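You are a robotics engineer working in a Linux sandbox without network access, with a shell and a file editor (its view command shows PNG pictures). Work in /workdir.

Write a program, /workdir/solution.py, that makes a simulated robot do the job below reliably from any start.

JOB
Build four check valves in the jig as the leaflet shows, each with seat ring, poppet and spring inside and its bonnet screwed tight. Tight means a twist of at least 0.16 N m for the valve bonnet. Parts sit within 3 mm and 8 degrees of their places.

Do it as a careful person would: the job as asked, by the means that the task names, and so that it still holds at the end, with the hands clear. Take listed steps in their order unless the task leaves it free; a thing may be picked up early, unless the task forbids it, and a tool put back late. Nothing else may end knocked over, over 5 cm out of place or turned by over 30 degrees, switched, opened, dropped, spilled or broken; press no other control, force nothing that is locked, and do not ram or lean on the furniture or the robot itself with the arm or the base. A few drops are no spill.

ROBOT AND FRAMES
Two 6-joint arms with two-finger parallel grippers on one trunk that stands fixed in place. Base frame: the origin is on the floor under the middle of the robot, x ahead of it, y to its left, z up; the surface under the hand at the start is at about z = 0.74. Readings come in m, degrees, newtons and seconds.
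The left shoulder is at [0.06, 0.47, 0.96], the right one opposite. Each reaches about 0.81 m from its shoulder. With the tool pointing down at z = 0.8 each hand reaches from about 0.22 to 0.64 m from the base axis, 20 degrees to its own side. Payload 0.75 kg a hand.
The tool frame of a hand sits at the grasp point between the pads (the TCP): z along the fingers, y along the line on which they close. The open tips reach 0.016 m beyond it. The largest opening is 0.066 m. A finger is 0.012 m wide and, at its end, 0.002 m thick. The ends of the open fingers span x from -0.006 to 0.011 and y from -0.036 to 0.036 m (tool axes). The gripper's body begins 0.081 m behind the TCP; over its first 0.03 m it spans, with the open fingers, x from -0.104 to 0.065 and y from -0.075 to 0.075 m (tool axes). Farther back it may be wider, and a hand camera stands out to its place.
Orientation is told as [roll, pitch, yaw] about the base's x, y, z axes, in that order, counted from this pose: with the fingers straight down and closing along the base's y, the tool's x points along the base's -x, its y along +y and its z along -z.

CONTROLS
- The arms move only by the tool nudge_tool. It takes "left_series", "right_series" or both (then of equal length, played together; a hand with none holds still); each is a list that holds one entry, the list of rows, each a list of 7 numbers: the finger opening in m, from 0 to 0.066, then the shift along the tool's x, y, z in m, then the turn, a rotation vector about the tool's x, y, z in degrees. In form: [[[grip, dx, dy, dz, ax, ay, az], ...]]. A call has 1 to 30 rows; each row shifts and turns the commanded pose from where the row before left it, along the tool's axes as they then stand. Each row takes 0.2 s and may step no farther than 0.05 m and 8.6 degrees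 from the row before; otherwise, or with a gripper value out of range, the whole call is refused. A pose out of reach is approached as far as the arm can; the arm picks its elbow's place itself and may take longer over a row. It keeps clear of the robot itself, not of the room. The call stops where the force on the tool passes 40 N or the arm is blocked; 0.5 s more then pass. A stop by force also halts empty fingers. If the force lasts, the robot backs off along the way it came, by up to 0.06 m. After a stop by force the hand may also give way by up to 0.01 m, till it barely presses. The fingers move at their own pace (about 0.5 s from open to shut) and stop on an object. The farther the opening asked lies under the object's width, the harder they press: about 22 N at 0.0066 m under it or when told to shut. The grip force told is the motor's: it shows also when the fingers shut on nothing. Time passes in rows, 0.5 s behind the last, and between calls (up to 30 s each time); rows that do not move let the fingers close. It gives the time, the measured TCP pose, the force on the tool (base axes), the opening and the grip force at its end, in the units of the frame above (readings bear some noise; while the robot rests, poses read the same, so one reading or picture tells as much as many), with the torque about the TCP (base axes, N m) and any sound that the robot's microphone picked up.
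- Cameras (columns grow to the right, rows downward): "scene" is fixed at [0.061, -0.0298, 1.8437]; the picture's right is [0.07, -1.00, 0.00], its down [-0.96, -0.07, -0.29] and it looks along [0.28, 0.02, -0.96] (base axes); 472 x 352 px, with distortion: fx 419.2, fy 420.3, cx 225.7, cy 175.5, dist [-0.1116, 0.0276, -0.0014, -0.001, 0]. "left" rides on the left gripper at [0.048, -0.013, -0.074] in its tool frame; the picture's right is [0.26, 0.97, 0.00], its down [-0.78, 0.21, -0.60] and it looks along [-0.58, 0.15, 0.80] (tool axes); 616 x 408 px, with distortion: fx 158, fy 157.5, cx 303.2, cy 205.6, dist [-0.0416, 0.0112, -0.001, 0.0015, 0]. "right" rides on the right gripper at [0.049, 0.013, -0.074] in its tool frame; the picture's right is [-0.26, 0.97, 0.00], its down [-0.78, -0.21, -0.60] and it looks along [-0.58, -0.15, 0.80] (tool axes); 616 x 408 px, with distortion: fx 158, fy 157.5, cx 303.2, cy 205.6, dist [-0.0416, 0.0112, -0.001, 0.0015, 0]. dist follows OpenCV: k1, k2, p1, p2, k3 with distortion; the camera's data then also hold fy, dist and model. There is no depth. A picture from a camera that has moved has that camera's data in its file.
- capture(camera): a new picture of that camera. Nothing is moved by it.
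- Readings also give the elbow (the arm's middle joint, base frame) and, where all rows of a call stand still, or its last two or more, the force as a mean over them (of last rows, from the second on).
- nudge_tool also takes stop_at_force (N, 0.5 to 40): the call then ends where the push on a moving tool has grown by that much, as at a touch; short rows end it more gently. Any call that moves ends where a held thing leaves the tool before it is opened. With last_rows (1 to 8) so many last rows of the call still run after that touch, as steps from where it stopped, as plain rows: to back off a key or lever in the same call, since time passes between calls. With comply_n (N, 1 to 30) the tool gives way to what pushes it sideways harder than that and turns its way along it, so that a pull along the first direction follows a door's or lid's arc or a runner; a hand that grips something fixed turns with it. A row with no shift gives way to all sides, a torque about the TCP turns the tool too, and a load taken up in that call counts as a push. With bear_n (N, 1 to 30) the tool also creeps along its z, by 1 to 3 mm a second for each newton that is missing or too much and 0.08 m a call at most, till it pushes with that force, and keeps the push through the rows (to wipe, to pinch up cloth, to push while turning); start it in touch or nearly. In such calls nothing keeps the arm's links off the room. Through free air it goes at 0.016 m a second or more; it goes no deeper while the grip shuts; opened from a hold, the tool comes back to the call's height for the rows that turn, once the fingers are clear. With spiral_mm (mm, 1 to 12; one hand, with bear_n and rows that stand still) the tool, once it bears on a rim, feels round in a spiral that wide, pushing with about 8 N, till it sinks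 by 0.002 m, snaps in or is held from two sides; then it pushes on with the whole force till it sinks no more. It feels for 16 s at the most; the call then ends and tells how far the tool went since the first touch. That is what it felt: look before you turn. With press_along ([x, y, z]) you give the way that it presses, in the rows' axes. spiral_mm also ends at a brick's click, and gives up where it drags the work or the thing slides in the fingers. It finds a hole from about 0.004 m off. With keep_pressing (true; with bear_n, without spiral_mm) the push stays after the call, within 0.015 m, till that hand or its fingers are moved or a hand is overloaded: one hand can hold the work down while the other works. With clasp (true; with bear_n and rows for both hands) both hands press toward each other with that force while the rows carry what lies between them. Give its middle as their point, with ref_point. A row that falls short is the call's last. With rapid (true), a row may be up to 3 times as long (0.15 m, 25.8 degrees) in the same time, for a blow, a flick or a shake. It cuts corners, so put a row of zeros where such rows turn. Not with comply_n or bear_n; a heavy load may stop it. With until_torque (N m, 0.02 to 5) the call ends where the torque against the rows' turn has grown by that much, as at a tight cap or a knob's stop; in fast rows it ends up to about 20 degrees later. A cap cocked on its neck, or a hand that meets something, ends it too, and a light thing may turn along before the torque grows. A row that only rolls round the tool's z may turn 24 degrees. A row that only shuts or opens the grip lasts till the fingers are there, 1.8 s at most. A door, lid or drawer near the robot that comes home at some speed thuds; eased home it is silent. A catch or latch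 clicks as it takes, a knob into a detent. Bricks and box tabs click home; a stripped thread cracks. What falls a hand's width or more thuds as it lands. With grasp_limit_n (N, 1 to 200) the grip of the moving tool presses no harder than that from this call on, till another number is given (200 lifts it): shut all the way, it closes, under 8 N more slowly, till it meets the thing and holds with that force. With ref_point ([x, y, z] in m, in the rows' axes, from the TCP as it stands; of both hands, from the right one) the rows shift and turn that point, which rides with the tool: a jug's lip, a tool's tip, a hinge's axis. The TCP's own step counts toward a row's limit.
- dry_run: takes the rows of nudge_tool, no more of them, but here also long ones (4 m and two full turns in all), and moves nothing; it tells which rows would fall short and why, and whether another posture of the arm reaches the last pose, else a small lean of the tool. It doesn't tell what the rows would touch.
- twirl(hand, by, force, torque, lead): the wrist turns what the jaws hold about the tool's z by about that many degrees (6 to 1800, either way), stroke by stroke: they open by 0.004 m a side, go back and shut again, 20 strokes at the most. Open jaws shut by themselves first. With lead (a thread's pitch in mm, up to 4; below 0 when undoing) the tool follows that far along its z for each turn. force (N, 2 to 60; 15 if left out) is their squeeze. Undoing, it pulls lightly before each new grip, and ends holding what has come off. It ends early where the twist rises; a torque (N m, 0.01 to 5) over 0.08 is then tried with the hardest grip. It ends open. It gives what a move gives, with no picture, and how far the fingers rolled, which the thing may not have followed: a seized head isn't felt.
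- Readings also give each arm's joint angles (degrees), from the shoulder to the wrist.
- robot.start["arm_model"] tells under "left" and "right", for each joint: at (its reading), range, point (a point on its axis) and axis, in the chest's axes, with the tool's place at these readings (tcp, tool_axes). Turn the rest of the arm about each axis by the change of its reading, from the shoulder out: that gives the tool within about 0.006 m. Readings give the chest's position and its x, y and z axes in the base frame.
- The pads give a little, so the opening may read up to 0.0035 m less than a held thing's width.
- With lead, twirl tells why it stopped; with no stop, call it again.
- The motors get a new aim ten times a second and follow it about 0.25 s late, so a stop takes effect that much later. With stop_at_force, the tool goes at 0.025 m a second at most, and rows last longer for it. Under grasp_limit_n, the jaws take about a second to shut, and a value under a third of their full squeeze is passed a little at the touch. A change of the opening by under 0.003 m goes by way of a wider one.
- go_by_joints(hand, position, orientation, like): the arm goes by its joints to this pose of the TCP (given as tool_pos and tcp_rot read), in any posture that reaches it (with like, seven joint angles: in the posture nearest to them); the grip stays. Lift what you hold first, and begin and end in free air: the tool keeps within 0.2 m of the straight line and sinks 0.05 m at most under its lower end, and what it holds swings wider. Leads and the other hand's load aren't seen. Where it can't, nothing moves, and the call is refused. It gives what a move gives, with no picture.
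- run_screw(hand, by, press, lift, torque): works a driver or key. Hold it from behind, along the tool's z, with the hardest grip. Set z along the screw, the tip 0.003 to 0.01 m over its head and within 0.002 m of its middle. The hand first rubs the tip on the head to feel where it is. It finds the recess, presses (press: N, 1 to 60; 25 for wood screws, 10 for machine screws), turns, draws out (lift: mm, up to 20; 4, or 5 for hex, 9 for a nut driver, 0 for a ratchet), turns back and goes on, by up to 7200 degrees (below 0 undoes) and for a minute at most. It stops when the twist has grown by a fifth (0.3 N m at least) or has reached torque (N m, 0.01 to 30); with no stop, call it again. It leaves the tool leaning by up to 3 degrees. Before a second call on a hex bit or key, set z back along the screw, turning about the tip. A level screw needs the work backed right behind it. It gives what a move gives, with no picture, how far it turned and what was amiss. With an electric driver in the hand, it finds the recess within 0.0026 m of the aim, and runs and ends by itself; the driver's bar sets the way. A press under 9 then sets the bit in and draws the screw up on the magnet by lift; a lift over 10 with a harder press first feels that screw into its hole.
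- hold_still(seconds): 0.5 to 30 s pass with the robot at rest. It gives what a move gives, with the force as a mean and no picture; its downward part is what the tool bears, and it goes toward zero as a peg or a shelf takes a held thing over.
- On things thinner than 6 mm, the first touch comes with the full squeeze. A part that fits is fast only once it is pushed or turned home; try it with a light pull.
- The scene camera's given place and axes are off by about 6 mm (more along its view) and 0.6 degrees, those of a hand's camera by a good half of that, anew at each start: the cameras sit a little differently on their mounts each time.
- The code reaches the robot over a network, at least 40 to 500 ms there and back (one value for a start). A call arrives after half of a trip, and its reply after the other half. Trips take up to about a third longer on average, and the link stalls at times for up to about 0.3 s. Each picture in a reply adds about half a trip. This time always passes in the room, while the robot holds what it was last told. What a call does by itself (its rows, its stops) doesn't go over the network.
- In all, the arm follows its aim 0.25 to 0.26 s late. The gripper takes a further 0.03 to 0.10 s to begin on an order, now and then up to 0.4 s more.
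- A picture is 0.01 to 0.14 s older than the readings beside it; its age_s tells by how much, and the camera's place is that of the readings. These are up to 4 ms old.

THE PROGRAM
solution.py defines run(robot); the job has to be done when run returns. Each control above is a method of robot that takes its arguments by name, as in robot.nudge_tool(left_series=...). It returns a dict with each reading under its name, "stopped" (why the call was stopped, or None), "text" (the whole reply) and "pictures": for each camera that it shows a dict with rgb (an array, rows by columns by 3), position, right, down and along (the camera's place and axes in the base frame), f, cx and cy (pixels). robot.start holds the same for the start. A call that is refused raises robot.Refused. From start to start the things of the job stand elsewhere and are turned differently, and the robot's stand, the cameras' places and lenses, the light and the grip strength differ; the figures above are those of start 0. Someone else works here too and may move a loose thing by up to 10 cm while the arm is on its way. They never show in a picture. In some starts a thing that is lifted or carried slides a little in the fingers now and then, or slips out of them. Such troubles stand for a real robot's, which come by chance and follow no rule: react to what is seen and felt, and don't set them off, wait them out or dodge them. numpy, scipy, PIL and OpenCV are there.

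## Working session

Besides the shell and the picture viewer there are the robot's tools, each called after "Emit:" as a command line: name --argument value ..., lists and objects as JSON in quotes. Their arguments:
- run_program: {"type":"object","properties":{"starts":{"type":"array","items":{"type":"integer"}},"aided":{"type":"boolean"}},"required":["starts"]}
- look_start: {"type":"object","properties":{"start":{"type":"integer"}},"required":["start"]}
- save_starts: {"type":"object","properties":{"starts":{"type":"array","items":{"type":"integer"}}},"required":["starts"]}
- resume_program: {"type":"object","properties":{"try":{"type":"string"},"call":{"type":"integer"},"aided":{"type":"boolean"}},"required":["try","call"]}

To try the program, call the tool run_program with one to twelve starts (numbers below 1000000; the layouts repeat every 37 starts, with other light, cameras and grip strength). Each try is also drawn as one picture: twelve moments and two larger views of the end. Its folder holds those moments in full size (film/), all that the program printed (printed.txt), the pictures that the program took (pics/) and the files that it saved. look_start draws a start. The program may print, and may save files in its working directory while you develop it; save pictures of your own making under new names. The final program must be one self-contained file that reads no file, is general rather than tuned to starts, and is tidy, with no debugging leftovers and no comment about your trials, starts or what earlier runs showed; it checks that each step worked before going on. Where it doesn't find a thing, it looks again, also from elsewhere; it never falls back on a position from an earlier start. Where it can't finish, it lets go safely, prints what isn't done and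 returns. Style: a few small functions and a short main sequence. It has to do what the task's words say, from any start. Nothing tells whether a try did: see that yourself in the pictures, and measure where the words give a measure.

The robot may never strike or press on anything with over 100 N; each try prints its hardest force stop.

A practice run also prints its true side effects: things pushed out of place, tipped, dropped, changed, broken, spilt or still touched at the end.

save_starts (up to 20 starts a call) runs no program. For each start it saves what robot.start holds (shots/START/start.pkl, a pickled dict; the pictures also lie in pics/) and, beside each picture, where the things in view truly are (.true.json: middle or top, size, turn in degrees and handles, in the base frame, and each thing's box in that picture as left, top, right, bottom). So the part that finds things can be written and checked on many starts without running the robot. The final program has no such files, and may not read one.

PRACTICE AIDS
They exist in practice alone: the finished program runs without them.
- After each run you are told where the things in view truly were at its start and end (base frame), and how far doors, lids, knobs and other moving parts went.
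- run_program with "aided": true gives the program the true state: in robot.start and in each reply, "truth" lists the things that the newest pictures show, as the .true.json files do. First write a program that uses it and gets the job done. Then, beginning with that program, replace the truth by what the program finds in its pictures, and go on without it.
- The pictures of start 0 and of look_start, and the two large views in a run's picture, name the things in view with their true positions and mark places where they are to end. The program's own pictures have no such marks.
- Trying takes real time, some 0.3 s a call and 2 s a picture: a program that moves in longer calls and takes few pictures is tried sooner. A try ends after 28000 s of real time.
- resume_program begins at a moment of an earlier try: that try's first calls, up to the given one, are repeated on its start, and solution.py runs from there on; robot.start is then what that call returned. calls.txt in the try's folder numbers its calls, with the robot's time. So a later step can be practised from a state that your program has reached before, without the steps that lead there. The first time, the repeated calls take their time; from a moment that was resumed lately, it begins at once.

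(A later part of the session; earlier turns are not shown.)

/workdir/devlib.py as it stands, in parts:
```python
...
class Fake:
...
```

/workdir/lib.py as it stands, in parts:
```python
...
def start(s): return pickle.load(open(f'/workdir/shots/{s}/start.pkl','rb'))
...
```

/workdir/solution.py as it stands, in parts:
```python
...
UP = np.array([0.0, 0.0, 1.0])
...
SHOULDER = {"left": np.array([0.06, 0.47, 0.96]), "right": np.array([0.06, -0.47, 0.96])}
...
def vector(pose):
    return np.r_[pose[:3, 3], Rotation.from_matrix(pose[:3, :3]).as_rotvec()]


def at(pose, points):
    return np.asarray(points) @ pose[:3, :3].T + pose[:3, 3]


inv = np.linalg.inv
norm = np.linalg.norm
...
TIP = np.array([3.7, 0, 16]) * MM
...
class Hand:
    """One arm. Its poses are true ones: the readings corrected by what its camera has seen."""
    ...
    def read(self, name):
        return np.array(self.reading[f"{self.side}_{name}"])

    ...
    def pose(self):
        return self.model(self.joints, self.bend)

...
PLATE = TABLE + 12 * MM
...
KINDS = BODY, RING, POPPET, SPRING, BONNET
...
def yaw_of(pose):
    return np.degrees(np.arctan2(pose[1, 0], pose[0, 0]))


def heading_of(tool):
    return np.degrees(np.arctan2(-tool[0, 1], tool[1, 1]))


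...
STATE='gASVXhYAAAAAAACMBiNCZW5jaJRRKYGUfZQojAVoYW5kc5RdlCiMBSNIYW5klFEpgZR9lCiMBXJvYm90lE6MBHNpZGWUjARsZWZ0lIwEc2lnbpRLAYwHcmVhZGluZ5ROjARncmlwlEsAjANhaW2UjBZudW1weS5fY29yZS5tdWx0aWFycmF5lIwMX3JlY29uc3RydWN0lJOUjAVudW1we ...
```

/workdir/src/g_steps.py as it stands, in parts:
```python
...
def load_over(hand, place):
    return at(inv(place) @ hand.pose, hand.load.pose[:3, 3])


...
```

```bash
cd /workdir; cp logwrap.py logwrap_old.py; cat > logwrap.py <<'E'


import pickle, base64, io, sys, time, traceback
np.set_printoptions(precision=4, suppress=True, linewidth=200)
LOG = []; CALLS = [globals().get('BASE', 0)]; TXT = open('log.txt', 'w'); RB = []; _print = print
def mm(p): return (np.asarray(p)*1e3).round(1)
def say(*a): _print(CALLS[0], *a, file=TXT, flush=True)
def print(*a): say('PRINT', *a); _print(CALLS[0], *a)
def note(*a): LOG.append(('note', {}, {'note': a}))
class Logged:
    def __init__(s, r):
        s.r = r; s.start = r.start; s.Refused = r.Refused; LOG.append(('start', {}, r.start)); s.truth = r.start.get('truth'); RB.append(s)
    def __getattr__(s, n):
        def f(**k):
            r = getattr(s.r, n)(**k); CALLS[0] += 1; keep = dict(r, call=CALLS[0]); s.truth = r.get('truth', s.truth)
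            keep['pictures'] = {c: dict(p, rgb=cv2.imencode('.png', p['rgb'])[1]) for c, p in r.get('pictures', {}).items()}
            LOG.append((n, k, keep))
            odd = [l for l in r['text'].split('\n') if not l.startswith(('left', 'right', 'chest', 'time', 'truth', 'stops so', 'stopped'))] if n != 'capture' else []
            if odd or r['stopped']: say('   !', n, r['stopped'], str(odd)[:300])
            return r
        return f
def tr(name, p):
    T = [t for t in RB[0].truth or [] if name in t['name']]
    if not T: return ''
    t = min(T, key=lambda t: norm(np.array(t['centre'])-p))
    return 'T%s z%s tilt %s yaw %s' % (mm(np.array(t['centre'][:2])-p[:2]), mm(np.array(t['foot_top_z'])-PLATE), t['tilt'], t['yaw'])
def checkpoint(name, B, *more):
    keep = [(h.robot, h.reading) for h in B.hands]
    for h in B.hands: h.robot = h.reading = None
    class P(pickle.Pickler):
        def persistent_id(s, o): return o.name if isinstance(o, Kind) else '#'+o.__name__ if isinstance(o, type) and globals().get(o.__name__) is o and 'scipy' not in o.__module__ else None
    f = io.BytesIO(); P(f).dump((B, *more)); note('checkpoint', name, CALLS[0], f.getvalue())
    for h, k in zip(B.hands, keep): h.robot, h.reading = k
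def restore(robot):
    class U(pickle.Unpickler):
        def persistent_load(s, o): return globals()[o[1:]] if o[0]=='#' else [k for k in KINDS if k.name == o][0]
    x = U(io.BytesIO(base64.b64decode(STATE))).load()
    for h in x[0].hands: h.robot, h.reading = robot, robot.start
    return x
def hook(name, before=None, after=None, owner=None):
    f = getattr(owner, name) if owner else globals().get(name)
    if f is None: return
    def g(*a, **k):
        if before: before(*a, **k)
        r = f(*a, **k)
        if after: after(r, *a, **k)
        return r
    if owner: setattr(owner, name, g)
    else: globals()[name] = g
def _desc(p): return '%s yaw %.1f tilt %.1f' % (mm(p[:3,3]), yaw_of(p), np.degrees(np.arccos(min(1, p[2,2]))))
LAST = {}
def _tracked(r, view, kind, pose, *a, **k): note('fit', kind.name, inv(view.pose)@r[0], r[1]); LAST['share'] = r[1]
hook('track', after=_tracked)
hook('track_jig', after=lambda r, *a, **k: (note('jig', r[0], r[2]), LAST.update(jig=r[2])))
hook('look', after=lambda v, h: note('view', h.side, v.pose, h.mount, v.opening), owner=Hand)
hook('survey', after=lambda r, B, *a: say('survey', [(p.kind.name, *mm(p.pose[:2,3]).round().astype(int).tolist()) for p in B.loose], [sum(p.kind is k for p in B.loose) for k in KINDS]))
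hook('pick', lambda B, h, p, *a: say(' pick', p.kind.name, h.side, a, _desc(p.pose)),
     lambda r, B, h, p, *a: say('   gripped', mm(h.read('gripper_width')), h.read('grasp_force'), mm(p.grip_point-TIP)))
hook('sight_loose', after=lambda r, v, p, *a: say('   loose', _desc(p.pose), '%.2f' % LAST['share'], tr(p.kind.name, p.pose[:3,3])))
def _load0(h, *a, **k): LAST['load'] = h.load.pose.copy()
def _load1(r, h, *a, **k):
    d = vector(inv(LAST['load'])@h.load.pose); w = h.pose@h.load.pose
    say('   load', mm(h.load.grip_point-TIP), 'change', mm(d[:3]), np.degrees(d[3:]).round(1), '%.2f' % r, 'w', mm(h.read('gripper_width')), tr(h.load.kind.name, w[:3,3]))
hook('sight_load', _load0, _load1)
hook('sight_target', after=lambda r, B, h, n, *a, **k: say('   target', mm(r[:2,3]-B.nests[n][:2,3]), '%.2f' % LAST['share'], 'jig %.2f' % LAST['jig'], 'off', mm(at(h.offset, r[:3,3])-r[:3,3]), 'AT', mm(load_over(h, r))))
hook('insert', lambda B, h, n, hd: say(' insert', n, hd))
hook('set_down', lambda B, h, p, *a: say(' set_down', mm(p[:3,3]), a))
hook('lower', lambda h, p, *a: say('   lower from', mm(load_over(h, p))), lambda r, h, p, *a: say('   lowered to', mm(load_over(h, p)), h.read('force')))
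hook('confirm', after=lambda r, B, h, k, n: say('   CONFIRM', k.name, n, _desc(inv(B.nests[n])@B.valves[n][-1].pose), '%.2f' % LAST['share'], tr(k.name, B.nests[n][:3,3]+.03*UP)))
hook('plan_strokes', after=lambda r, B, n: say(' strokes', n, r[0].side, r[1:]))
hook('twist', after=lambda r, h: say('   twist %.2f' % r, 'w', mm(h.read('gripper_width')), 'hd %.1f' % heading_of(h.pose)))
DONE = []
_persist = persist
def persist(B, step, *d):
    key = ' '.join([step.__name__]+[getattr(x, 'name', str(x)) for x in d])
    if globals().get('SKIP') and not DONE and key != SKIP: return
    DONE.append(key); say('STEP', key, 't=%.0f' % max(h.reading['time_s'] for h in B.hands)); checkpoint(key, B)
    return _persist(B, step, *d)
if globals().get('SKIP'):
    set_up = lambda hands: restore(RB[0])[0]
    _survey = survey
    def survey(B, *a):
        if DONE: _survey(B, *a)
    _init = Hand.__init__
    Hand.__init__ = lambda s, *a: None
_run = run
def run(robot):
    t = time.time()
    try: _run(Logged(robot))
    except Exception:
        say(traceback.format_exc()); raise
    finally:
        pickle.dump(LOG, open('log.pkl', 'wb')); say('END real %.0f s' % (time.time()-t))
E
cat > mk.sh <<'E'
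#!/bin/bash
# mk.sh [run step]: development build, optionally resuming at a step of an earlier run
cd /workdir; cat src/[a-y]_*.py > solution.py
if [ -n "$1" ]; then python - "$1" "$2" <<'P'
import sys,pickle,base64
L=pickle.load(open(sys.argv[1]+'/log.pkl','rb'))
c=[r['note'] for n,k,r in L if n=='note' and r['note'][:2]==('checkpoint',sys.argv[2])][-1]
open('solution.py','a').write('\nSTATE=%r\nSKIP=%r\nBASE=%d\n'%(base64.b64encode(c[3]).decode(),c[1],c[2])); print('resume at call',c[2])
P
fi
[ -n "$EXP" ] && cat $EXP >> solution.py
cat logwrap.py >> solution.py
E
./mk.sh
cat > t40.py <<'E'
from devlib import *
import time
# offline planning check on all layouts, from the true places
for s in map(int,sys.argv[1:]):
    st=pickle.load(open(f'shots/{s}/start.pkl','rb')); rb=Fake(st); H=[Hand(rb,h) for h in SHOULDER]
    T={}
    for f in glob.glob(f'shots/{s}/pics/*.true.json'):
        for t in json.load(open(f))['things']: T[t['name'],tuple(t['centre'])]=t
    print(sorted(set(k[0] for k in T)))
E
python t40.py 0 1; cat t2*.py | grep -n "jig" | head -20
```

```text
['poppet', 'seat ring', 'valve body', 'valve spring']
['poppet', 'seat ring', 'valve body', 'valve spring']
4:def jig(d):
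7:t1.jig=jig
41:    return out,[(NM[t['name']],np.r_[t['centre'][:2],t['foot_top_z'][0]]) for t in V[0].truth if t['name'] in NM],V[0].jig
50:    for out,tr,jig in R:
53:            q=at(inv(jig),p)
62:for out,tr,jig in R:
65:        c=sorted([(a+(.17 if n=='seat ring' else 0)+min(0,like-(.7 if n=='spring' else .55)),n,p,d,i) for s,j,n,like,a,b,p,d in out if j==i and not(abs(at(inv(jig),p)[0])<.135 and abs(at(inv(jig),p)[1])<.055)],key=lambda c:-c[0])
98:    jig=[r['note'] for n,k,r in L if n=='note' and r['note'][0]=='cal'][0][2]
103:    ims.append(label(im,f'{s} {vector(jig)[[0,1,5]].round(3)}'))
115:        v=V[i]; J=v.jig@frame([0,0,TABLE-PLATE],-UP*np.pi/2)
123:    v={v.i:v for v in replay(f'runs/010_start{s}')}[i]; J=v.jig@frame([0,0,TABLE-PLATE],-UP*np.pi/2)
128:V=[v for v in replay('runs/010_start2') if v.tag and v.tag[0]=='survey']; jig=V[0].jig; B=Bench([V[0].hand,V[-1].hand],jig); t=time.time()
129:F=[f for f in apart(sum([detect(v) for v in V],[])) if (np.abs(at(inv(jig),f[2][:3,3])[:2])>(.135,.055)).any()]
```

Emit:
run_program --starts '[7,2,9]' --aided true

```text
start 7: the program crashed; ended at 2244 s after 1338 calls; force stops 4, the hardest at 46 N; side effects: tr tap was changed; picture: runs/024_start7/film.png
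truly, at the start (base frame, m): valve body middle [0.308, 0.137, 0.76], turned -82.0 degrees; valve body middle [0.348, 0.276, 0.764], turned -72.0 degrees; valve body middle [0.518, 0.291, 0.764], turned 94.0 degrees; valve body middle [0.411, 0.135, 0.76], turned 95.0 degrees; seat ring middle [0.298, -0.055, 0.744], turned 114.0 degrees; seat ring middle [0.313, -0.213, 0.748], turned -133.0 degrees; seat ring middle [0.404, -0.127, 0.744], turned -82.0 degrees; seat ring middle [0.386, -0.394, 0.744], turned -132.0 degrees; poppet middle [0.401, -0.014, 0.753], turned 38.0 degrees; poppet middle [0.35, -0.28, 0.757], turned 154.0 degrees; poppet middle [0.516, -0.294, 0.757], turned 75.0 degrees; poppet middle [0.603, -0.328, 0.753], turned -140.0 degrees; valve spring middle [0.274, 0.009, 0.75], turned 44.0 degrees; valve spring middle [0.344, -0.327, 0.754], turned 78.0 degrees; valve spring middle [0.289, -0.127, 0.75], turned -177.0 degrees; valve spring middle [0.358, -0.089, 0.75], turned -144.0 degrees
truly, at the end (base frame, m): valve body middle [0.475, 0.086, 0.772], turned -30.0 degrees; valve body middle [0.474, 0.022, 0.772], turned -90.0 degrees; valve body middle [0.474, -0.042, 0.772], turned 90.0 degrees; valve body middle [0.475, -0.106, 0.772], turned 31.0 degrees; poppet middle [0.474, -0.106, 0.787], turned 39.0 degrees; poppet middle [0.475, 0.087, 0.787], turned -119.0 degrees; valve spring middle [0.476, -0.041, 0.79], turned 29.0 degrees; valve spring middle [0.351, -0.012, 0.75], turned 68.0 degrees; valve spring middle [0.473, 0.022, 0.79], turned -171.0 degrees; valve spring middle [0.376, 0.015, 0.747], turned -40.0 degrees; valve bonnet middle [0.383, 0.07, 0.763], turned 3.0 degrees; valve bonnet middle [0.307, 0.067, 0.763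], turned 35.0 degrees; valve bonnet middle [0.457, 0.197, 0.767], turned 91.0 degrees; valve bonnet middle [0.486, 0.379, 0.763], turned 152.0 degrees; short divider strip middle [0.368, -0.525, 0.771], turned -90.0 degrees; short divider strip middle [0.406, -0.525, 0.771], turned -90.0 degrees
s
882 trying again: the spring is no longer where it was
889 trying again: the spring is no longer where it was
950 trying again: the jig is not where it was
993 trying again: the jig is not where it was
1026 trying again: the jig is not where it was
1097 trying again: the jig is not where it was
1121 trying again: the spring is no longer where it was
1211 trying again: the spring is no longer where it was
1218 trying again: the spring is no longer where it was
1229 trying again: stopped in row 3 (left hand): the arm was blocked; the commanded pose is now the measured one
1306 trying again: the spring is no longer where it was
1313 trying again: the spring is no longer where it was
1336 trying again: stopped in row 5 (left hand): the force on the tool passed its limit at 40 N (the readings are from after the stop); the commanded pose is now the measured one
Traceback (most recent call last):
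  File "solution.py", line 1209, in run
    try: _run(Logged(robot))
         ~~~~^^^^^^^^^^^^^^^
  File "solution.py", line 1113, in run
    persist(bench, fit, kind, n)
    ~~~~~~~^^^^^^^^^^^^^^^^^^^^^
  File "solution.py", line 1198, in persist
    return _persist(B, step, *d)
  File "solution.py", line 1011, in persist
    recover(bench)
    ~~~~~~~^^^^^^^
  File "solution.py", line 1000, in recover
    hand.rise(0.03)
    ~~~~~~~~~^^^^^^
  File "solution.py", line 332, in rise
    self.jump(self.pose)
    ~~~~~~~~~^^^^^^^^^^^
  File "solution.py", line 324, in jump
    self.reading = self.robot.go_by_joints(hand=self.side, position=self.aim[:3, 3].tolist(),
                   ~~~~~~~~~~~~~~~~~~~~~~~^^^^^^^^^^^^^^^^^^^^^^^^^^^^^^^^^^^^^^^^^^^^^^^^^^^
  File "solution.py", line 1135, in f
    r = getattr(s.r, n)(**k); CALLS[0] += 1; keep = dict(r, call=CALLS[0]); s.truth = r.get('truth', s.truth)
Refused: it found no way there; nothing moved

start 2: the program ran to its end; ended at 1093 s after 673 calls; force stops 0; side effects: none; picture: runs/024_start2/film.png
truly, at the start (base frame, m): valve body middle [0.546, 0.066, 0.76], turned -77.0 degrees; valve body middle [0.438, 0.177, 0.764], turned 151.0 degrees; valve body middle [0.317, 0.115, 0.76], turned -1.0 degrees; valve body middle [0.536, 0.192, 0.764], turned 144.0 degrees; seat ring middle [0.652, -0.33, 0.744], turned -168.0 degrees; seat ring middle [0.395, -0.397, 0.744], turned 31.0 degrees; seat ring middle [0.324, 0.043, 0.744], turned 80.0 degrees; seat ring middle [0.596, -0.294, 0.744], turned -154.0 degrees; poppet middle [0.433, -0.341, 0.757], turned -100.0 degrees; poppet middle [0.316, -0.104, 0.753], turned -94.0 degrees; poppet middle [0.533, -0.155, 0.753], turned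 -58.0 degrees; poppet middle [0.561, -0.075, 0.753], turned -137.0 degrees; valve spring middle [0.391, -0.045, 0.75], turned -175.0 degrees; valve spring middle [0.264, -0.098, 0.75], turned 114.0 degrees; valve spring middle [0.395, -0.167, 0.75], turned -161.0 degrees; valve spring middle [0.412, -0.235, 0.754], turned 84.0 degrees
truly, at the end (base frame, m): valve body middle [0.474, -0.041, 0.772], turned -90.0 degrees; valve body middle [0.474, 0.087, 0.772], turned 150.0 degrees; valve body middle [0.474, 0.023, 0.772], turned -30.0 degrees; valve body middle [0.474, -0.107, 0.772], turned 90.0 degrees; poppet middle [0.474, -0.107, 0.787], turned -91.0 degrees; poppet middle [0.474, 0.087, 0.787], turned -81.0 degrees; valve spring middle [0.474, 0.086, 0.79], turned -173.0 degrees; valve spring middle [0.474, 0.021, 0.79], turned 120.0 degrees; valve spring middle [0.395, -0.167, 0.75], turned -161.0 degrees; valve spring middle [0.475, -0.042, 0.79], turned 84.0 degrees; valve bonnet middle [0.313, -0.027, 0.763], turned 140.0 degrees; valve bonnet middle [0.522, 0.393, 0.763], turned -10.0 degrees; valve bonnet middle [0.497, 0.283, 0.767], turned 155.0 degrees; valve bonnet middle [0.616, 0.274, 0.763], turned 170.0 degrees; blue hose plug middle [0.341, 0.418, 0.748], turned 90.0 degrees; blue hose plug middle [0.341, 0.472, 0.748], turned 90.0 degrees
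667 not done: no spring is to be found within reach

start 9: the program crashed; ended at 401 s after 234 calls; force stops 1, the hardest at 42 N; side effects: cv body is still touched; picture: runs/024_start9/film.png
truly, at the start (base frame, m): valve body middle [0.351, 0.424, 0.76], turned -104.0 degrees; valve body middle [0.387, -0.016, 0.76], turned -120.0 degrees; valve body middle [0.338, 0.148, 0.76], turned -106.0 degrees; valve body middle [0.613, -0.017, 0.76], turned 2.0 degrees; seat ring middle [0.382, 0.089, 0.744], turned 91.0 degrees; seat ring middle [0.317, -0.075, 0.744], turned -55.0 degrees; seat ring middle [0.474, -0.37, 0.744], turned 44.0 degrees; seat ring middle [0.425, -0.076, 0.744], turned 151.0 degrees; poppet middle [0.333, 0.023, 0.753], turned 178.0 degrees; poppet middle [0.302, -0.207, 0.753], turned -58.0 degrees; poppet middle [0.41, -0.216, 0.757], turned -118.0 degrees; poppet middle [0.375, -0.079, 0.753], turned -177.0 degrees; valve spring middle [0.583, -0.33, 0.75], turned 156.0 degrees; valve spring middle [0.333, -0.021, 0.75], turned -34.0 degrees; valve spring middle [0.545, -0.169, 0.754], turned 96.0 degrees; valve spring middle [0.462, -0.229, 0.754], turned 88.0 degrees
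truly, at the end (base frame, m): valve body middle [0.524, 0.008, 0.772], turned -90.0 degrees; valve body middle [0.524, -0.055, 0.772], turned -150.0 degrees; valve body middle [0.43, 0.15, 0.803], turned -98.0 degrees; seat ring middle [0.382, 0.089, 0.744], turned 91.0 degrees; seat ring middle [0.317, -0.075, 0.744], turned -55.0 degrees; seat ring middle [0.474, -0.37, 0.744], turned 44.0 degrees; seat ring middle [0.425, -0.076, 0.744], turned 151.0 degrees; poppet middle [0.333, 0.023, 0.753], turned 178.0 degrees; poppet middle [0.302, -0.207, 0.753], turned -58.0 degrees; poppet middle [0.41, -0.216, 0.757], turned -118.0 degrees; poppet middle [0.375, -0.079, 0.753], turned -177.0 degrees; valve spring middle [0.583, -0.33, 0.75], turned 156.0 degrees; valve spring middle [0.333, -0.021, 0.75], turned -34.0 degrees; valve spring middle [0.545, -0.169, 0.754], turned 96.0 degrees; valve spring middle [0.462, -0.229, 0.754], turned 88.0 degrees; valve bonnet middle [0.378, 0.242, 0.767], turned -138.0 degrees
69 trying again: stopped in row 14 (left hand): the held thing left the tool; the commanded pose is now the measured one
131 trying again: there is no longer room to grip the body from this side
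232 trying again: stopped in row 3 (left hand): the force on the tool passed its limit at 42 N (the readings are from after the stop); the commanded pose is now the measured one
Traceback (most recent call last):
  File "solution.py", line 1209, in run
    try: _run(Logged(robot))
         ~~~~^^^^^^^^^^^^^^^
  File "solution.py", line 1113, in run
    persist(bench, fit, kind, n)
    ~~~~~~~^^^^^^^^^^^^^^^^^^^^^
  File "solution.py", line 1198, in persist
    return _persist(B, step, *d)
  File "solution.py", line 1011, in persist
    recover(bench)
    ~~~~~~~^^^^^^^
  File "solution.py", line 1000, in recover
    hand.rise(0.03)
    ~~~~~~~~~^^^^^^
  File "solution.py", line 332, in rise
    self.jump(self.pose)
    ~~~~~~~~~^^^^^^^^^^^
  File "solution.py", line 324, in jump
    self.reading = self.robot.go_by_joints(hand=self.side, position=self.aim[:3, 3].tolist(),
                   ~~~~~~~~~~~~~~~~~~~~~~~^^^^^^^^^^^^^^^^^^^^^^^^^^^^^^^^^^^^^^^^^^^^^^^^^^^
  File "solution.py", line 1135, in f
    r = getattr(s.r, n)(**k); CALLS[0] += 1; keep = dict(r, call=CALLS[0]); s.truth = r.get('truth', s.truth)
Refused: it found no way there; nothing moved
```

```bash
cd /workdir; ls runs/024_start2; ls runs/024_start2/pics/*.png | wc -l; grep -c capture runs/024_start2/calls.txt; head -75 runs/024_start2/log.txt | cut -c1-200
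```

```text
calls.txt
film
film.png
log.pkl
log.txt
pics
printed.txt
solution.py
194
191
58 survey [('seat ring', 325, 44), ('seat ring', 651, -332), ('seat ring', 394, -399), ('seat ring', 594, -295), ('body', 547, 65), ('poppet', 562, -77), ('poppet', 433, -342), ('body', 539, 191), ('b
58 STEP fit body 2 t=101
58  pick body left (10, np.int64(-40)) [317.9 113.5 742. ] yaw 50.0 tilt 0.0
63    loose [318.2 116.5 739.8] yaw 56.1 tilt 0.0 0.72 T[-1.2 -1.5] z[-12.  28.] tilt 0 yaw -1.0
65    loose [318.2 116.3 739.6] yaw 57.1 tilt 0.0 0.71 T[-1.2 -1.3] z[-12.  28.] tilt 0 yaw -1.0
70    loose [318.1 116.4 739.5] yaw 57.6 tilt 0.0 0.64 T[-1.1 -1.4] z[-12.  28.] tilt 0 yaw -1.0
71    gripped 29.1 33.3 [1.5 0.  1.5]
71  insert 2 -60
75    load [ 0.7 -0.1  1.1] change [-0.1 -1.2  0.5] [-1.2 -0.1  0.8] 0.65 w 29.1 T[-2.1  2.2] z[23. 64.] tilt 1 yaw -29.0
75    target [0. 0.] 0.36 jig 0.91 off [ 0.9 -1.4  0.1] AT [-2.2 -1.6 23.5]
77    load [0.5 0.1 0.9] change [-0.1  0.1  0.2] [0.9 0.6 0.1] 0.73 w 29.1 T[-1.4  1.9] z[12. 54.] tilt 2 yaw -31.0
77    target [0. 0.] 0.67 jig 0.92 off [ 1.3 -1.4 -0.1] AT [ 0.1 -0.9 12.9]
81    lower from [ 0.3  0.3 11.7]
87    lowered to [-0.9 -0.1  0.5] [ 0.6 -0.6  4.8]
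88    load [0.2 0.1 1.3] change [-0.2 -0.6 -0.3] [-0.9  0.4 -0.2] 0.59 w 29.0 T[-1.5  2.6] z[ 0. 42.] tilt 2 yaw -30.0
88    target [0. 0.] 0.53 jig 0.89 off [ 1.  -1.5 -0.2] AT [-1.7  0.   0.1]
91    CONFIRM body 2 [ 0.2  0.2 -0.4] yaw -0.8 tilt 0.0 0.67 T[-1.6  1. ] z[ 0. 40.] tilt 0 yaw -30.0
91 STEP fit body 1 t=154
91  pick body left (25, np.int64(-25)) [546.8  65.  742. ] yaw 50.0 tilt 0.0
94    loose [547.6  65.2 739.6] yaw 41.9 tilt 0.0 0.70 T[-1.6  0.8] z[-12.  28.] tilt 0 yaw -77.0
96    loose [547.5  65.4 739.3] yaw 42.0 tilt 0.0 0.67 T[-1.5  0.6] z[-12.  28.] tilt 0 yaw -77.0
98    loose [547.6  65.1 739.4] yaw 42.1 tilt 0.0 0.63 T[-1.6  0.9] z[-12.  28.] tilt 0 yaw -77.0
99    gripped 29.1 33.0 [-1.1 -0.   0.4]
99  insert 1 -45
103    load [-1.3  0.2  0.4] change [ 0.2 -0.1  0.1] [-0.4 -0.  -0. ] 0.76 w 29.1 T[-1.9  1.1] z[25. 65.] tilt 1 yaw -90.0
103    target [0. 0.] 0.70 jig 0.89 off [ 0.1  0.2 -0.1] AT [-0.1 -1.8 25. ]
105    load [-1.3  0.1  0.3] change [ 0.  -0.1  0.1] [-0.2 -0.2  0. ] 0.75 w 29.1 T[-2.1  1.6] z[17. 57.] tilt 1 yaw -90.0
105    target [0. 0.] 0.69 jig 0.86 off [ 0.3 -0.1 -0.2] AT [-1.6 -1.1 17. ]
109    lower from [ 0.3  0.1 12.4]
114    lowered to [-0.4 -0.4  0. ] [-1.8  1.   5.1]
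115    load [-1.4  0.1 -0. ] change [ 0.  -0.2  0.3] [-0.6 -0.2 -0. ] 0.76 w 29.1 T[-1.6  1.6] z[ 0. 40.] tilt 0 yaw -90.0
115    target [0. 0.] 0.70 jig 0.89 off [ 0.4 -0.1 -0.4] AT [-0.6 -0.5  0. ]
118    CONFIRM body 1 [ 0.5  0.2 -0.5] yaw -0.5 tilt 0.0 0.62 T[-1.1  1. ] z[ 0. 40.] tilt 0 yaw -90.0
118 STEP fit body 3 t=192
118  pick body left (10, np.int64(-30)) [441.5 175.5 742. ] yaw 30.0 tilt 0.0
121    loose [439.9 177.7 742.6] yaw 30.6 tilt 0.0 0.70 T[-1.9 -0.7] z[-8. 32.] tilt 0 yaw 151.0
123    loose [440.  177.2 742.9] yaw 30.5 tilt 0.0 0.69 T[-2.  -0.2] z[-8. 32.] tilt 0 yaw 151.0
127    loose [439.5 177.5 742.8] yaw 30.5 tilt 0.0 0.66 T[-1.5 -0.5] z[-8. 32.] tilt 0 yaw 151.0
128    gripped 29.3 33.2 [ 0.8  0.  -0.1]
128  insert 3 -30
131    load [ 0.3  0.1 -0.5] change [ 0.4 -0.5  0.5] [-0.4 -0.3  0.2] 0.76 w 29.3 T[-2.5  0.5] z[24. 64.] tilt 0 yaw 150.0
131    target [0. 0.] 0.70 jig 0.89 off [ 1.  -0.4  0.2] AT [-0.5 -1.4 23.7]
133    load [ 0.2 -0.  -0.6] change [0.1 0.  0.1] [ 0.3 -0.3 -0.1] 0.71 w 29.3 T[-3.   0.4] z[13. 53.] tilt 0 yaw 150.0
133    target [0. 0.] 0.65 jig 0.91 off [ 1.2 -0.2  0.3] AT [-0.4 -0.9 13.3]
137    lower from [-0.2 -0.3 13.4]
143    lowered to [-0.1 -0.3  0.5] [-16.3  15.4   2.8]
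144    load [ 0.2  0.  -0.5] change [ 0.1  0.1 -0.1] [ 0.5 -0.3  0. ] 0.63 w 29.3 T[-2.5 -0.4] z[ 0. 40.] tilt 1 yaw 150.0
144    target [0. 0.] 0.57 jig 0.93 off [1.1 0.  0.4] AT [ 0.4 -0.4  0.4]
147    CONFIRM body 3 [ 0.3  0.2 -0.2] yaw 0.4 tilt 0.0 0.58 T[-2.1 -0. ] z[ 0. 40.] tilt 0 yaw 150.0
147 STEP fit body 0 t=234
147  pick body left (40, np.int64(-10)) [539.1 191.3 742. ] yaw 20.0 tilt 0.0
150    loose [539.4 190.7 742.7] yaw 23.1 tilt 0.0 0.70 T[-3.4  1.3] z[-8. 32.] tilt 0 yaw 144.0
152    loose [539.3 190.8 742.8] yaw 23.3 tilt 0.0 0.67 T[-3.3  1.2] z[-8. 32.] tilt 0 yaw 144.0
156    loose [539.2 190.7 743. ] yaw 23.3 tilt 0.0 0.66 T[-3.2  1.3] z[-8. 32.] tilt 0 yaw 144.0
157    gripped 29.3 32.8 [-1.5  0.  -1.2]
157  insert 0 -60
162    load [-1.6  0.1 -1.8] change [-0.4  0.3  0.5] [0.1 0.4 0.1] 0.68 w 29.3 T[-0.8  1.4] z[25. 65.] tilt 0 yaw 90.0
162    target [0. 0.] 0.33 jig 0.82 off [ 0.   0.1 -0.1] AT [ 0.6 -1.3 26.3]
164    load [-1.6  0.1 -2.1] change [-0.1 -0.1  0.3] [-0.5 -0.1  0. ] 0.72 w 29.3 T[-1.   1.1] z[12. 52.] tilt 1 yaw 90.0
164    target [0. 0.] 0.66 jig 0.81 off [0.3 0.  0. ] AT [ 0.9 -0.5 13.3]
165    lower from [ 0.2  0.3 11.6]
173    lowered to [-1.5 -0.6  1.7] [ 11.  -13.9  -2.2]
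174    load [-1.6  0.1 -2.2] change [0.1 0.  0.1] [-0.  -0.2  0.1] 0.71 w 29.3 T[-1.2  1.4] z[ 0. 41.] tilt 0 yaw 90.0
174    target [0. 0.] 0.65 jig 0.84 off [ 0.3  0.2 -0.1] AT [-1.4 -0.7  1.6]
177    CONFIRM body 0 [-0.3 -0.2 -0.2] yaw -0.4 tilt 0.0 0.68 T[-0.5 -0. ] z[ 0. 40.] tilt 0 yaw 90.0
177 STEP fit seat ring 2 t=280
177  pick seat ring left (15, np.int64(-55)) [324.7  43.7 742. ] yaw 0.0 tilt 0.0
180    loose [324.3  44.7 740.7] yaw -0.0 tilt 0.0 0.80 T[-0.3 -1.7] z[-12.  -4.] tilt 0 yaw 80.0
182    loose [324.6  44.  739.9] yaw -0.0 tilt 0.0 0.68 T[-0.6 -1. ] z[-12.  -4.] tilt 0 yaw 80.0
186    loose [324.9  43.8 739.7] yaw -0.0 tilt 0.0 0.59 T[-0.9 -0.8] z[-12.  -4.] tilt 0 yaw 80.0
187    gripped 19.0 32.7 [ 0.1  0.  -0.2]
187  insert 2 -55
191    load [-0.7  0.2 -0.6] change [ 0.5 -0.4  0.6] [ 0.5  1.1 -0. ] 0.74 w 19.0 T[-2.4  1.6] z[58. 66.] tilt 1 yaw 80.0
191    target [-0.3  0.5] 0.63 jig 0.90 off [ 0.8 -0.8  0.1] AT [-3.1 -3.1 58.1]
193    load [-0.8  0.2 -0.6] change [-0.  -0.1  0.1] [ 0.2 -0.1 -0. ] 0.76 w 19.0 T[-2.2  1.3] z[43. 52.] tilt 1 yaw 80.0
```

```bash
cd /workdir; for s in 2 7; do grep -E "STEP|PRINT|CONFIRM|survey|END|!|set_down" runs/024_start$s/log.txt | cut -c1-170 | sed 's/; the commanded.*//' ; echo; done
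```

```text
58 survey [('seat ring', 325, 44), ('seat ring', 651, -332), ('seat ring', 394, -399), ('seat ring', 594, -295), ('body', 547, 65), ('poppet', 562, -77), ('poppet', 433, 
58 STEP fit body 2 t=101
91    CONFIRM body 2 [ 0.2  0.2 -0.4] yaw -0.8 tilt 0.0 0.67 T[-1.6  1. ] z[ 0. 40.] tilt 0 yaw -30.0
91 STEP fit body 1 t=154
118    CONFIRM body 1 [ 0.5  0.2 -0.5] yaw -0.5 tilt 0.0 0.62 T[-1.1  1. ] z[ 0. 40.] tilt 0 yaw -90.0
118 STEP fit body 3 t=192
147    CONFIRM body 3 [ 0.3  0.2 -0.2] yaw 0.4 tilt 0.0 0.58 T[-2.1 -0. ] z[ 0. 40.] tilt 0 yaw 150.0
147 STEP fit body 0 t=234
177    CONFIRM body 0 [-0.3 -0.2 -0.2] yaw -0.4 tilt 0.0 0.68 T[-0.5 -0. ] z[ 0. 40.] tilt 0 yaw 90.0
177 STEP fit seat ring 2 t=280
203    CONFIRM seat ring 2 [ 0.2 -0.8 15.1] yaw 0.0 tilt 0.0 0.92 T[-0.6 -0. ] z[14. 22.] tilt 0 yaw 86.0
203 STEP fit seat ring 1 t=318
234    CONFIRM seat ring 1 [ 0.5  0.1 14.6] yaw 0.0 tilt 0.0 0.75 T[-1.1 -0. ] z[14. 22.] tilt 0 yaw -148.0
234 STEP fit seat ring 3 t=373
259    CONFIRM seat ring 3 [-0.1 -0.1 14. ] yaw -0.0 tilt 0.0 0.44 T[-2.1  1. ] z[14. 22.] tilt 0 yaw -123.0
259 STEP fit seat ring 0 t=415
287    CONFIRM seat ring 0 [-0.1 -0.1 14.2] yaw -0.0 tilt 0.0 0.77 T[-0.5 -0. ] z[14. 22.] tilt 0 yaw 118.0
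287 STEP fit poppet 2 t=461
311    CONFIRM poppet 2 [-0.2 -0.1 22.3] yaw -0.0 tilt 0.0 0.52 T[-1.6 -0. ] z[22. 48.] tilt 0 yaw -94.0
311 STEP fit poppet 1 t=497
337    CONFIRM poppet 1 [ 0.4 -0.2 22.8] yaw 0.0 tilt 0.0 0.68 T[-0.1 -0. ] z[22. 48.] tilt 0 yaw -135.0
337 STEP fit poppet 3 t=533
366    CONFIRM poppet 3 [ 0.1  0.3 22.3] yaw 0.0 tilt 0.0 0.66 T[-2.1 -0. ] z[22. 48.] tilt 0 yaw -79.0
366 STEP fit poppet 0 t=576
392    CONFIRM poppet 0 [-0.5  0.2 21.9] yaw 0.0 tilt 0.0 0.51 T[-0.5 -1. ] z[22. 48.] tilt 0 yaw -91.0
392 STEP fit spring 2 t=618
425    CONFIRM spring 2 [-0.2 -0.  27.3] yaw 0.0 tilt 0.0 0.81 T[-1.6 -1. ] z[28. 49.] tilt 0 yaw 120.0
425 STEP fit spring 1 t=666
451    CONFIRM spring 1 [ 0.2 -0.2 28.3] yaw -0.0 tilt 0.0 0.64 T[-0.1 -0. ] z[28. 49.] tilt 0 yaw 84.0
451 STEP fit spring 3 t=705
501    CONFIRM spring 3 [-0.  -0.1 28.1] yaw 0.0 tilt 0.0 0.52 T[-2.1 -0. ] z[28. 49.] tilt 0 yaw -173.0
501 STEP fit spring 0 t=780
527 survey [('bonnet', 500, 282), ('bonnet', 525, 390), ('bonnet', 616, 274), ('bonnet', 313, -25)] [0, 0, 0, 0, 4]
555 survey [('bonnet', 617, 270), ('bonnet', 507, 288), ('bonnet', 315, -26), ('bonnet', 526, 392)] [0, 0, 0, 0, 4]
583 survey [('bonnet', 619, 272), ('bonnet', 502, 282), ('bonnet', 526, 390), ('bonnet', 314, -26)] [0, 0, 0, 0, 4]
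611 survey [('bonnet', 500, 282), ('bonnet', 525, 391), ('bonnet', 616, 274), ('bonnet', 313, -26)] [0, 0, 0, 0, 4]
639 survey [('bonnet', 506, 288), ('bonnet', 620, 272), ('bonnet', 315, -26), ('bonnet', 526, 392)] [0, 0, 0, 0, 4]
667 survey [('bonnet', 502, 282), ('bonnet', 619, 272), ('bonnet', 526, 390), ('bonnet', 314, -26)] [0, 0, 0, 0, 4]
667 PRINT not done: no spring is to be found within reach
667 STEP recover t=1079
673 END real 1385 s

58 survey [('seat ring', 324, -205), ('seat ring', 304, -46), ('seat ring', 410, -119), ('seat ring', 398, -387), ('bonnet', 460, 204), ('body', 520, 304), ('poppet', 616
58 STEP fit body 2 t=105
124    CONFIRM body 2 [-0.1 -0.3 -0.2] yaw -0.2 tilt 0.0 0.51 T[-5.  -9.8] z[ 0. 40.] tilt 0 yaw -90.0
124 STEP fit body 1 t=201
172    CONFIRM body 1 [-0.4 -0.3 -0. ] yaw -0.1 tilt 0.0 0.58 T[-6.2 -9.8] z[ 0. 40.] tilt 0 yaw 90.0
172 STEP fit body 3 t=273
194    CONFIRM body 3 [-0.3 -0.2  0.6] yaw 0.4 tilt 0.0 0.56 T[-3.8 -9.8] z[ 0. 40.] tilt 0 yaw -30.0
194 STEP fit body 0 t=308
279 PRINT trying again: the body does not go in
280  set_down [340.  10. 740.] (np.float64(-58.67130713219583),)
294    ! nudge_tool stopped in row 4 (right hand): the force on the tool passed its limit at 40 N (the readings are from after the stop) (hand on the other arm); the comm
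294 PRINT trying again: stopped in row 4 (right hand): the force on the tool passed its limit at 40 N (the readings are from after the stop) (hand on the other arm); the 
301 PRINT trying again: the body is no longer where it was
335 survey [('seat ring', 400, -386), ('seat ring', 325, -205), ('seat ring', 411, -118), ('seat ring', 304, -50), ('poppet', 362, -275), ('spring', 298, -123), ('poppet'
349    ! nudge_tool None ['the left forearm leant on something, up to 6 N']
351    ! nudge_tool None ['the left forearm leant on something, up to 4 N']
352    ! nudge_tool None ['the left forearm leant on something, up to 12 N']
374 survey [('seat ring', 324, -205), ('seat ring', 398, -387), ('seat ring', 304, -49), ('seat ring', 410, -119), ('poppet', 616, -315), ('poppet', 529, -283), ('poppet'
392    ! nudge_tool stopped in row 6 (right hand): the force on the tool passed its limit at 40 N (the readings are from after the stop)
392 PRINT trying again: stopped in row 6 (right hand): the force on the tool passed its limit at 40 N (the readings are from after the stop)
436 survey [('seat ring', 324, -207), ('seat ring', 400, -386), ('seat ring', 411, -118), ('seat ring', 296, -48), ('spring', 356, -323), ('poppet', 362, -274), ('spring'
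475    CONFIRM body 0 [ 0.1  0.1 -0.1] yaw 0.0 tilt 0.0 0.62 T[-7.3 -9.8] z[ 0. 40.] tilt 0 yaw 30.0
475 STEP fit seat ring 2 t=715
481 PRINT trying again: the seat ring is no longer where it was
543    CONFIRM seat ring 2 [ 0.1 -0.1 14.3] yaw -0.0 tilt 0.0 0.27 T[ -5.  -10.8] z[11. 37.] tilt 58 yaw -102.0
543 STEP fit seat ring 1 t=816
575    CONFIRM seat ring 1 [-0.6 -0.7 15. ] yaw -0.0 tilt 0.0 0.85 T[-5.2 -9.8] z[14. 22.] tilt 0 yaw -111.0
575 STEP fit seat ring 3 t=863
606    CONFIRM seat ring 3 [-0.  0. 14.] yaw -0.0 tilt 0.0 0.00 T[-3.8 -9.8] z[14. 22.] tilt 0 yaw -64.0
606 STEP fit seat ring 0 t=907
637 survey [('seat ring', 294, -48), ('bonnet', 387, 76), ('poppet', 617, -315), ('spring', 356, -323), ('poppet', 362, -275), ('spring', 278, 11), ('spring', 296, -122),
672    CONFIRM seat ring 0 [-0.3 -0.3 14.2] yaw -0.0 tilt 0.0 0.71 T[ -7.3 -10.8] z[14. 22.] tilt 0 yaw 91.0
672 STEP fit poppet 2 t=1001
680 PRINT trying again: the poppet is no longer where it was
710    CONFIRM poppet 2 [-0.2 -0.1 22.1] yaw 0.0 tilt 0.0 0.75 T[-5.  -9.8] z[22. 48.] tilt 0 yaw 97.0
710 STEP fit poppet 1 t=1064
738    CONFIRM poppet 1 [-0.4 -0.  22.1] yaw -0.0 tilt 0.0 0.56 T[ -6.2 -10.8] z[22. 48.] tilt 0 yaw 153.0
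738 STEP fit poppet 3 t=1108
768    CONFIRM poppet 3 [ 0.3 -0.  23.1] yaw 0.0 tilt 0.0 0.72 T[-2.8 -8.8] z[22. 48.] tilt 0 yaw -119.0
768 STEP fit poppet 0 t=1157
798 survey [('bonnet', 387, 76), ('spring', 354, -322), ('spring', 278, 10), ('spring', 296, -123), ('spring', 364, -84), ('bonnet', 310, 70), ('poppet', 408, -5)] [0, 0,
826    CONFIRM poppet 0 [ 0.4  0.1 22.5] yaw 0.0 tilt 0.0 0.56 T[-7.3 -9.8] z[22. 48.] tilt 0 yaw 39.0
826 STEP fit spring 2 t=1241
835 PRINT trying again: the spring is no longer where it was
857 PRINT trying again: the jig is not where it was
858  set_down [370. -20. 740.] (np.float64(55.437475351118174),)
882 PRINT trying again: the spring is no longer where it was
889 PRINT trying again: the spring is no longer where it was
924    CONFIRM spring 2 [ 0.   0.3 26.9] yaw -0.0 tilt 0.0 0.84 T[-6.  -9.8] z[28. 49.] tilt 0 yaw -171.0
924 STEP fit spring 1 t=1411
950 PRINT trying again: the jig is not where it was
951  set_down [370. -50. 740.] (np.float64(53.56914187983764),)
993 PRINT trying again: the jig is not where it was
994  set_down [370. -40. 740.] (np.float64(54.21102654081666),)
1026 PRINT trying again: the jig is not where it was
1027  set_down [370. -40. 740.] (np.float64(54.21102654081666),)
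1073    CONFIRM spring 1 [ 0.  -0.4 28.8] yaw -0.0 tilt 0.0 0.55 T[-4.2 -8.8] z[28. 49.] tilt 0 yaw 29.0
1073 STEP fit spring 3 t=1700
1097 PRINT trying again: the jig is not where it was
1098  set_down [360.   0. 740.] (np.float64(57.449996507806596),)
1121 PRINT trying again: the spring is no longer where it was
1161 survey [('bonnet', 387, 76), ('bonnet', 310, 70)] [0, 0, 0, 0, 2]
1202 survey [('bonnet', 461, 208), ('spring', 378, 21), ('spring', 356, -5), ('bonnet', 386, 76)] [0, 0, 0, 2, 2]
1211 PRINT trying again: the spring is no longer where it was
1218 PRINT trying again: the spring is no longer where it was
1228    ! nudge_tool None ['the left forearm leant on something, up to 15 N']
1229    ! nudge_tool stopped in row 3 (left hand): the arm was blocked
1229 PRINT trying again: stopped in row 3 (left hand): the arm was blocked
1231    ! go_by_joints stopped (left hand): the force on the tool passed its limit at 46 N (the readings are from after the stop)
1269 survey [('bonnet', 387, 76), ('bonnet', 481, 393), ('bonnet', 310, 70)] [0, 0, 0, 0, 3]
1300 survey [('bonnet', 461, 208), ('spring', 356, -5), ('bonnet', 386, 76), ('spring', 378, 21)] [0, 0, 0, 2, 2]
1306 PRINT trying again: the spring is no longer where it was
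1313 PRINT trying again: the spring is no longer where it was
1336    ! nudge_tool stopped in row 5 (left hand): the force on the tool passed its limit at 40 N (the readings are from after the stop)
1336 PRINT trying again: stopped in row 5 (left hand): the force on the tool passed its limit at 40 N (the readings are from after the stop)
1337 END real 2867 s
```

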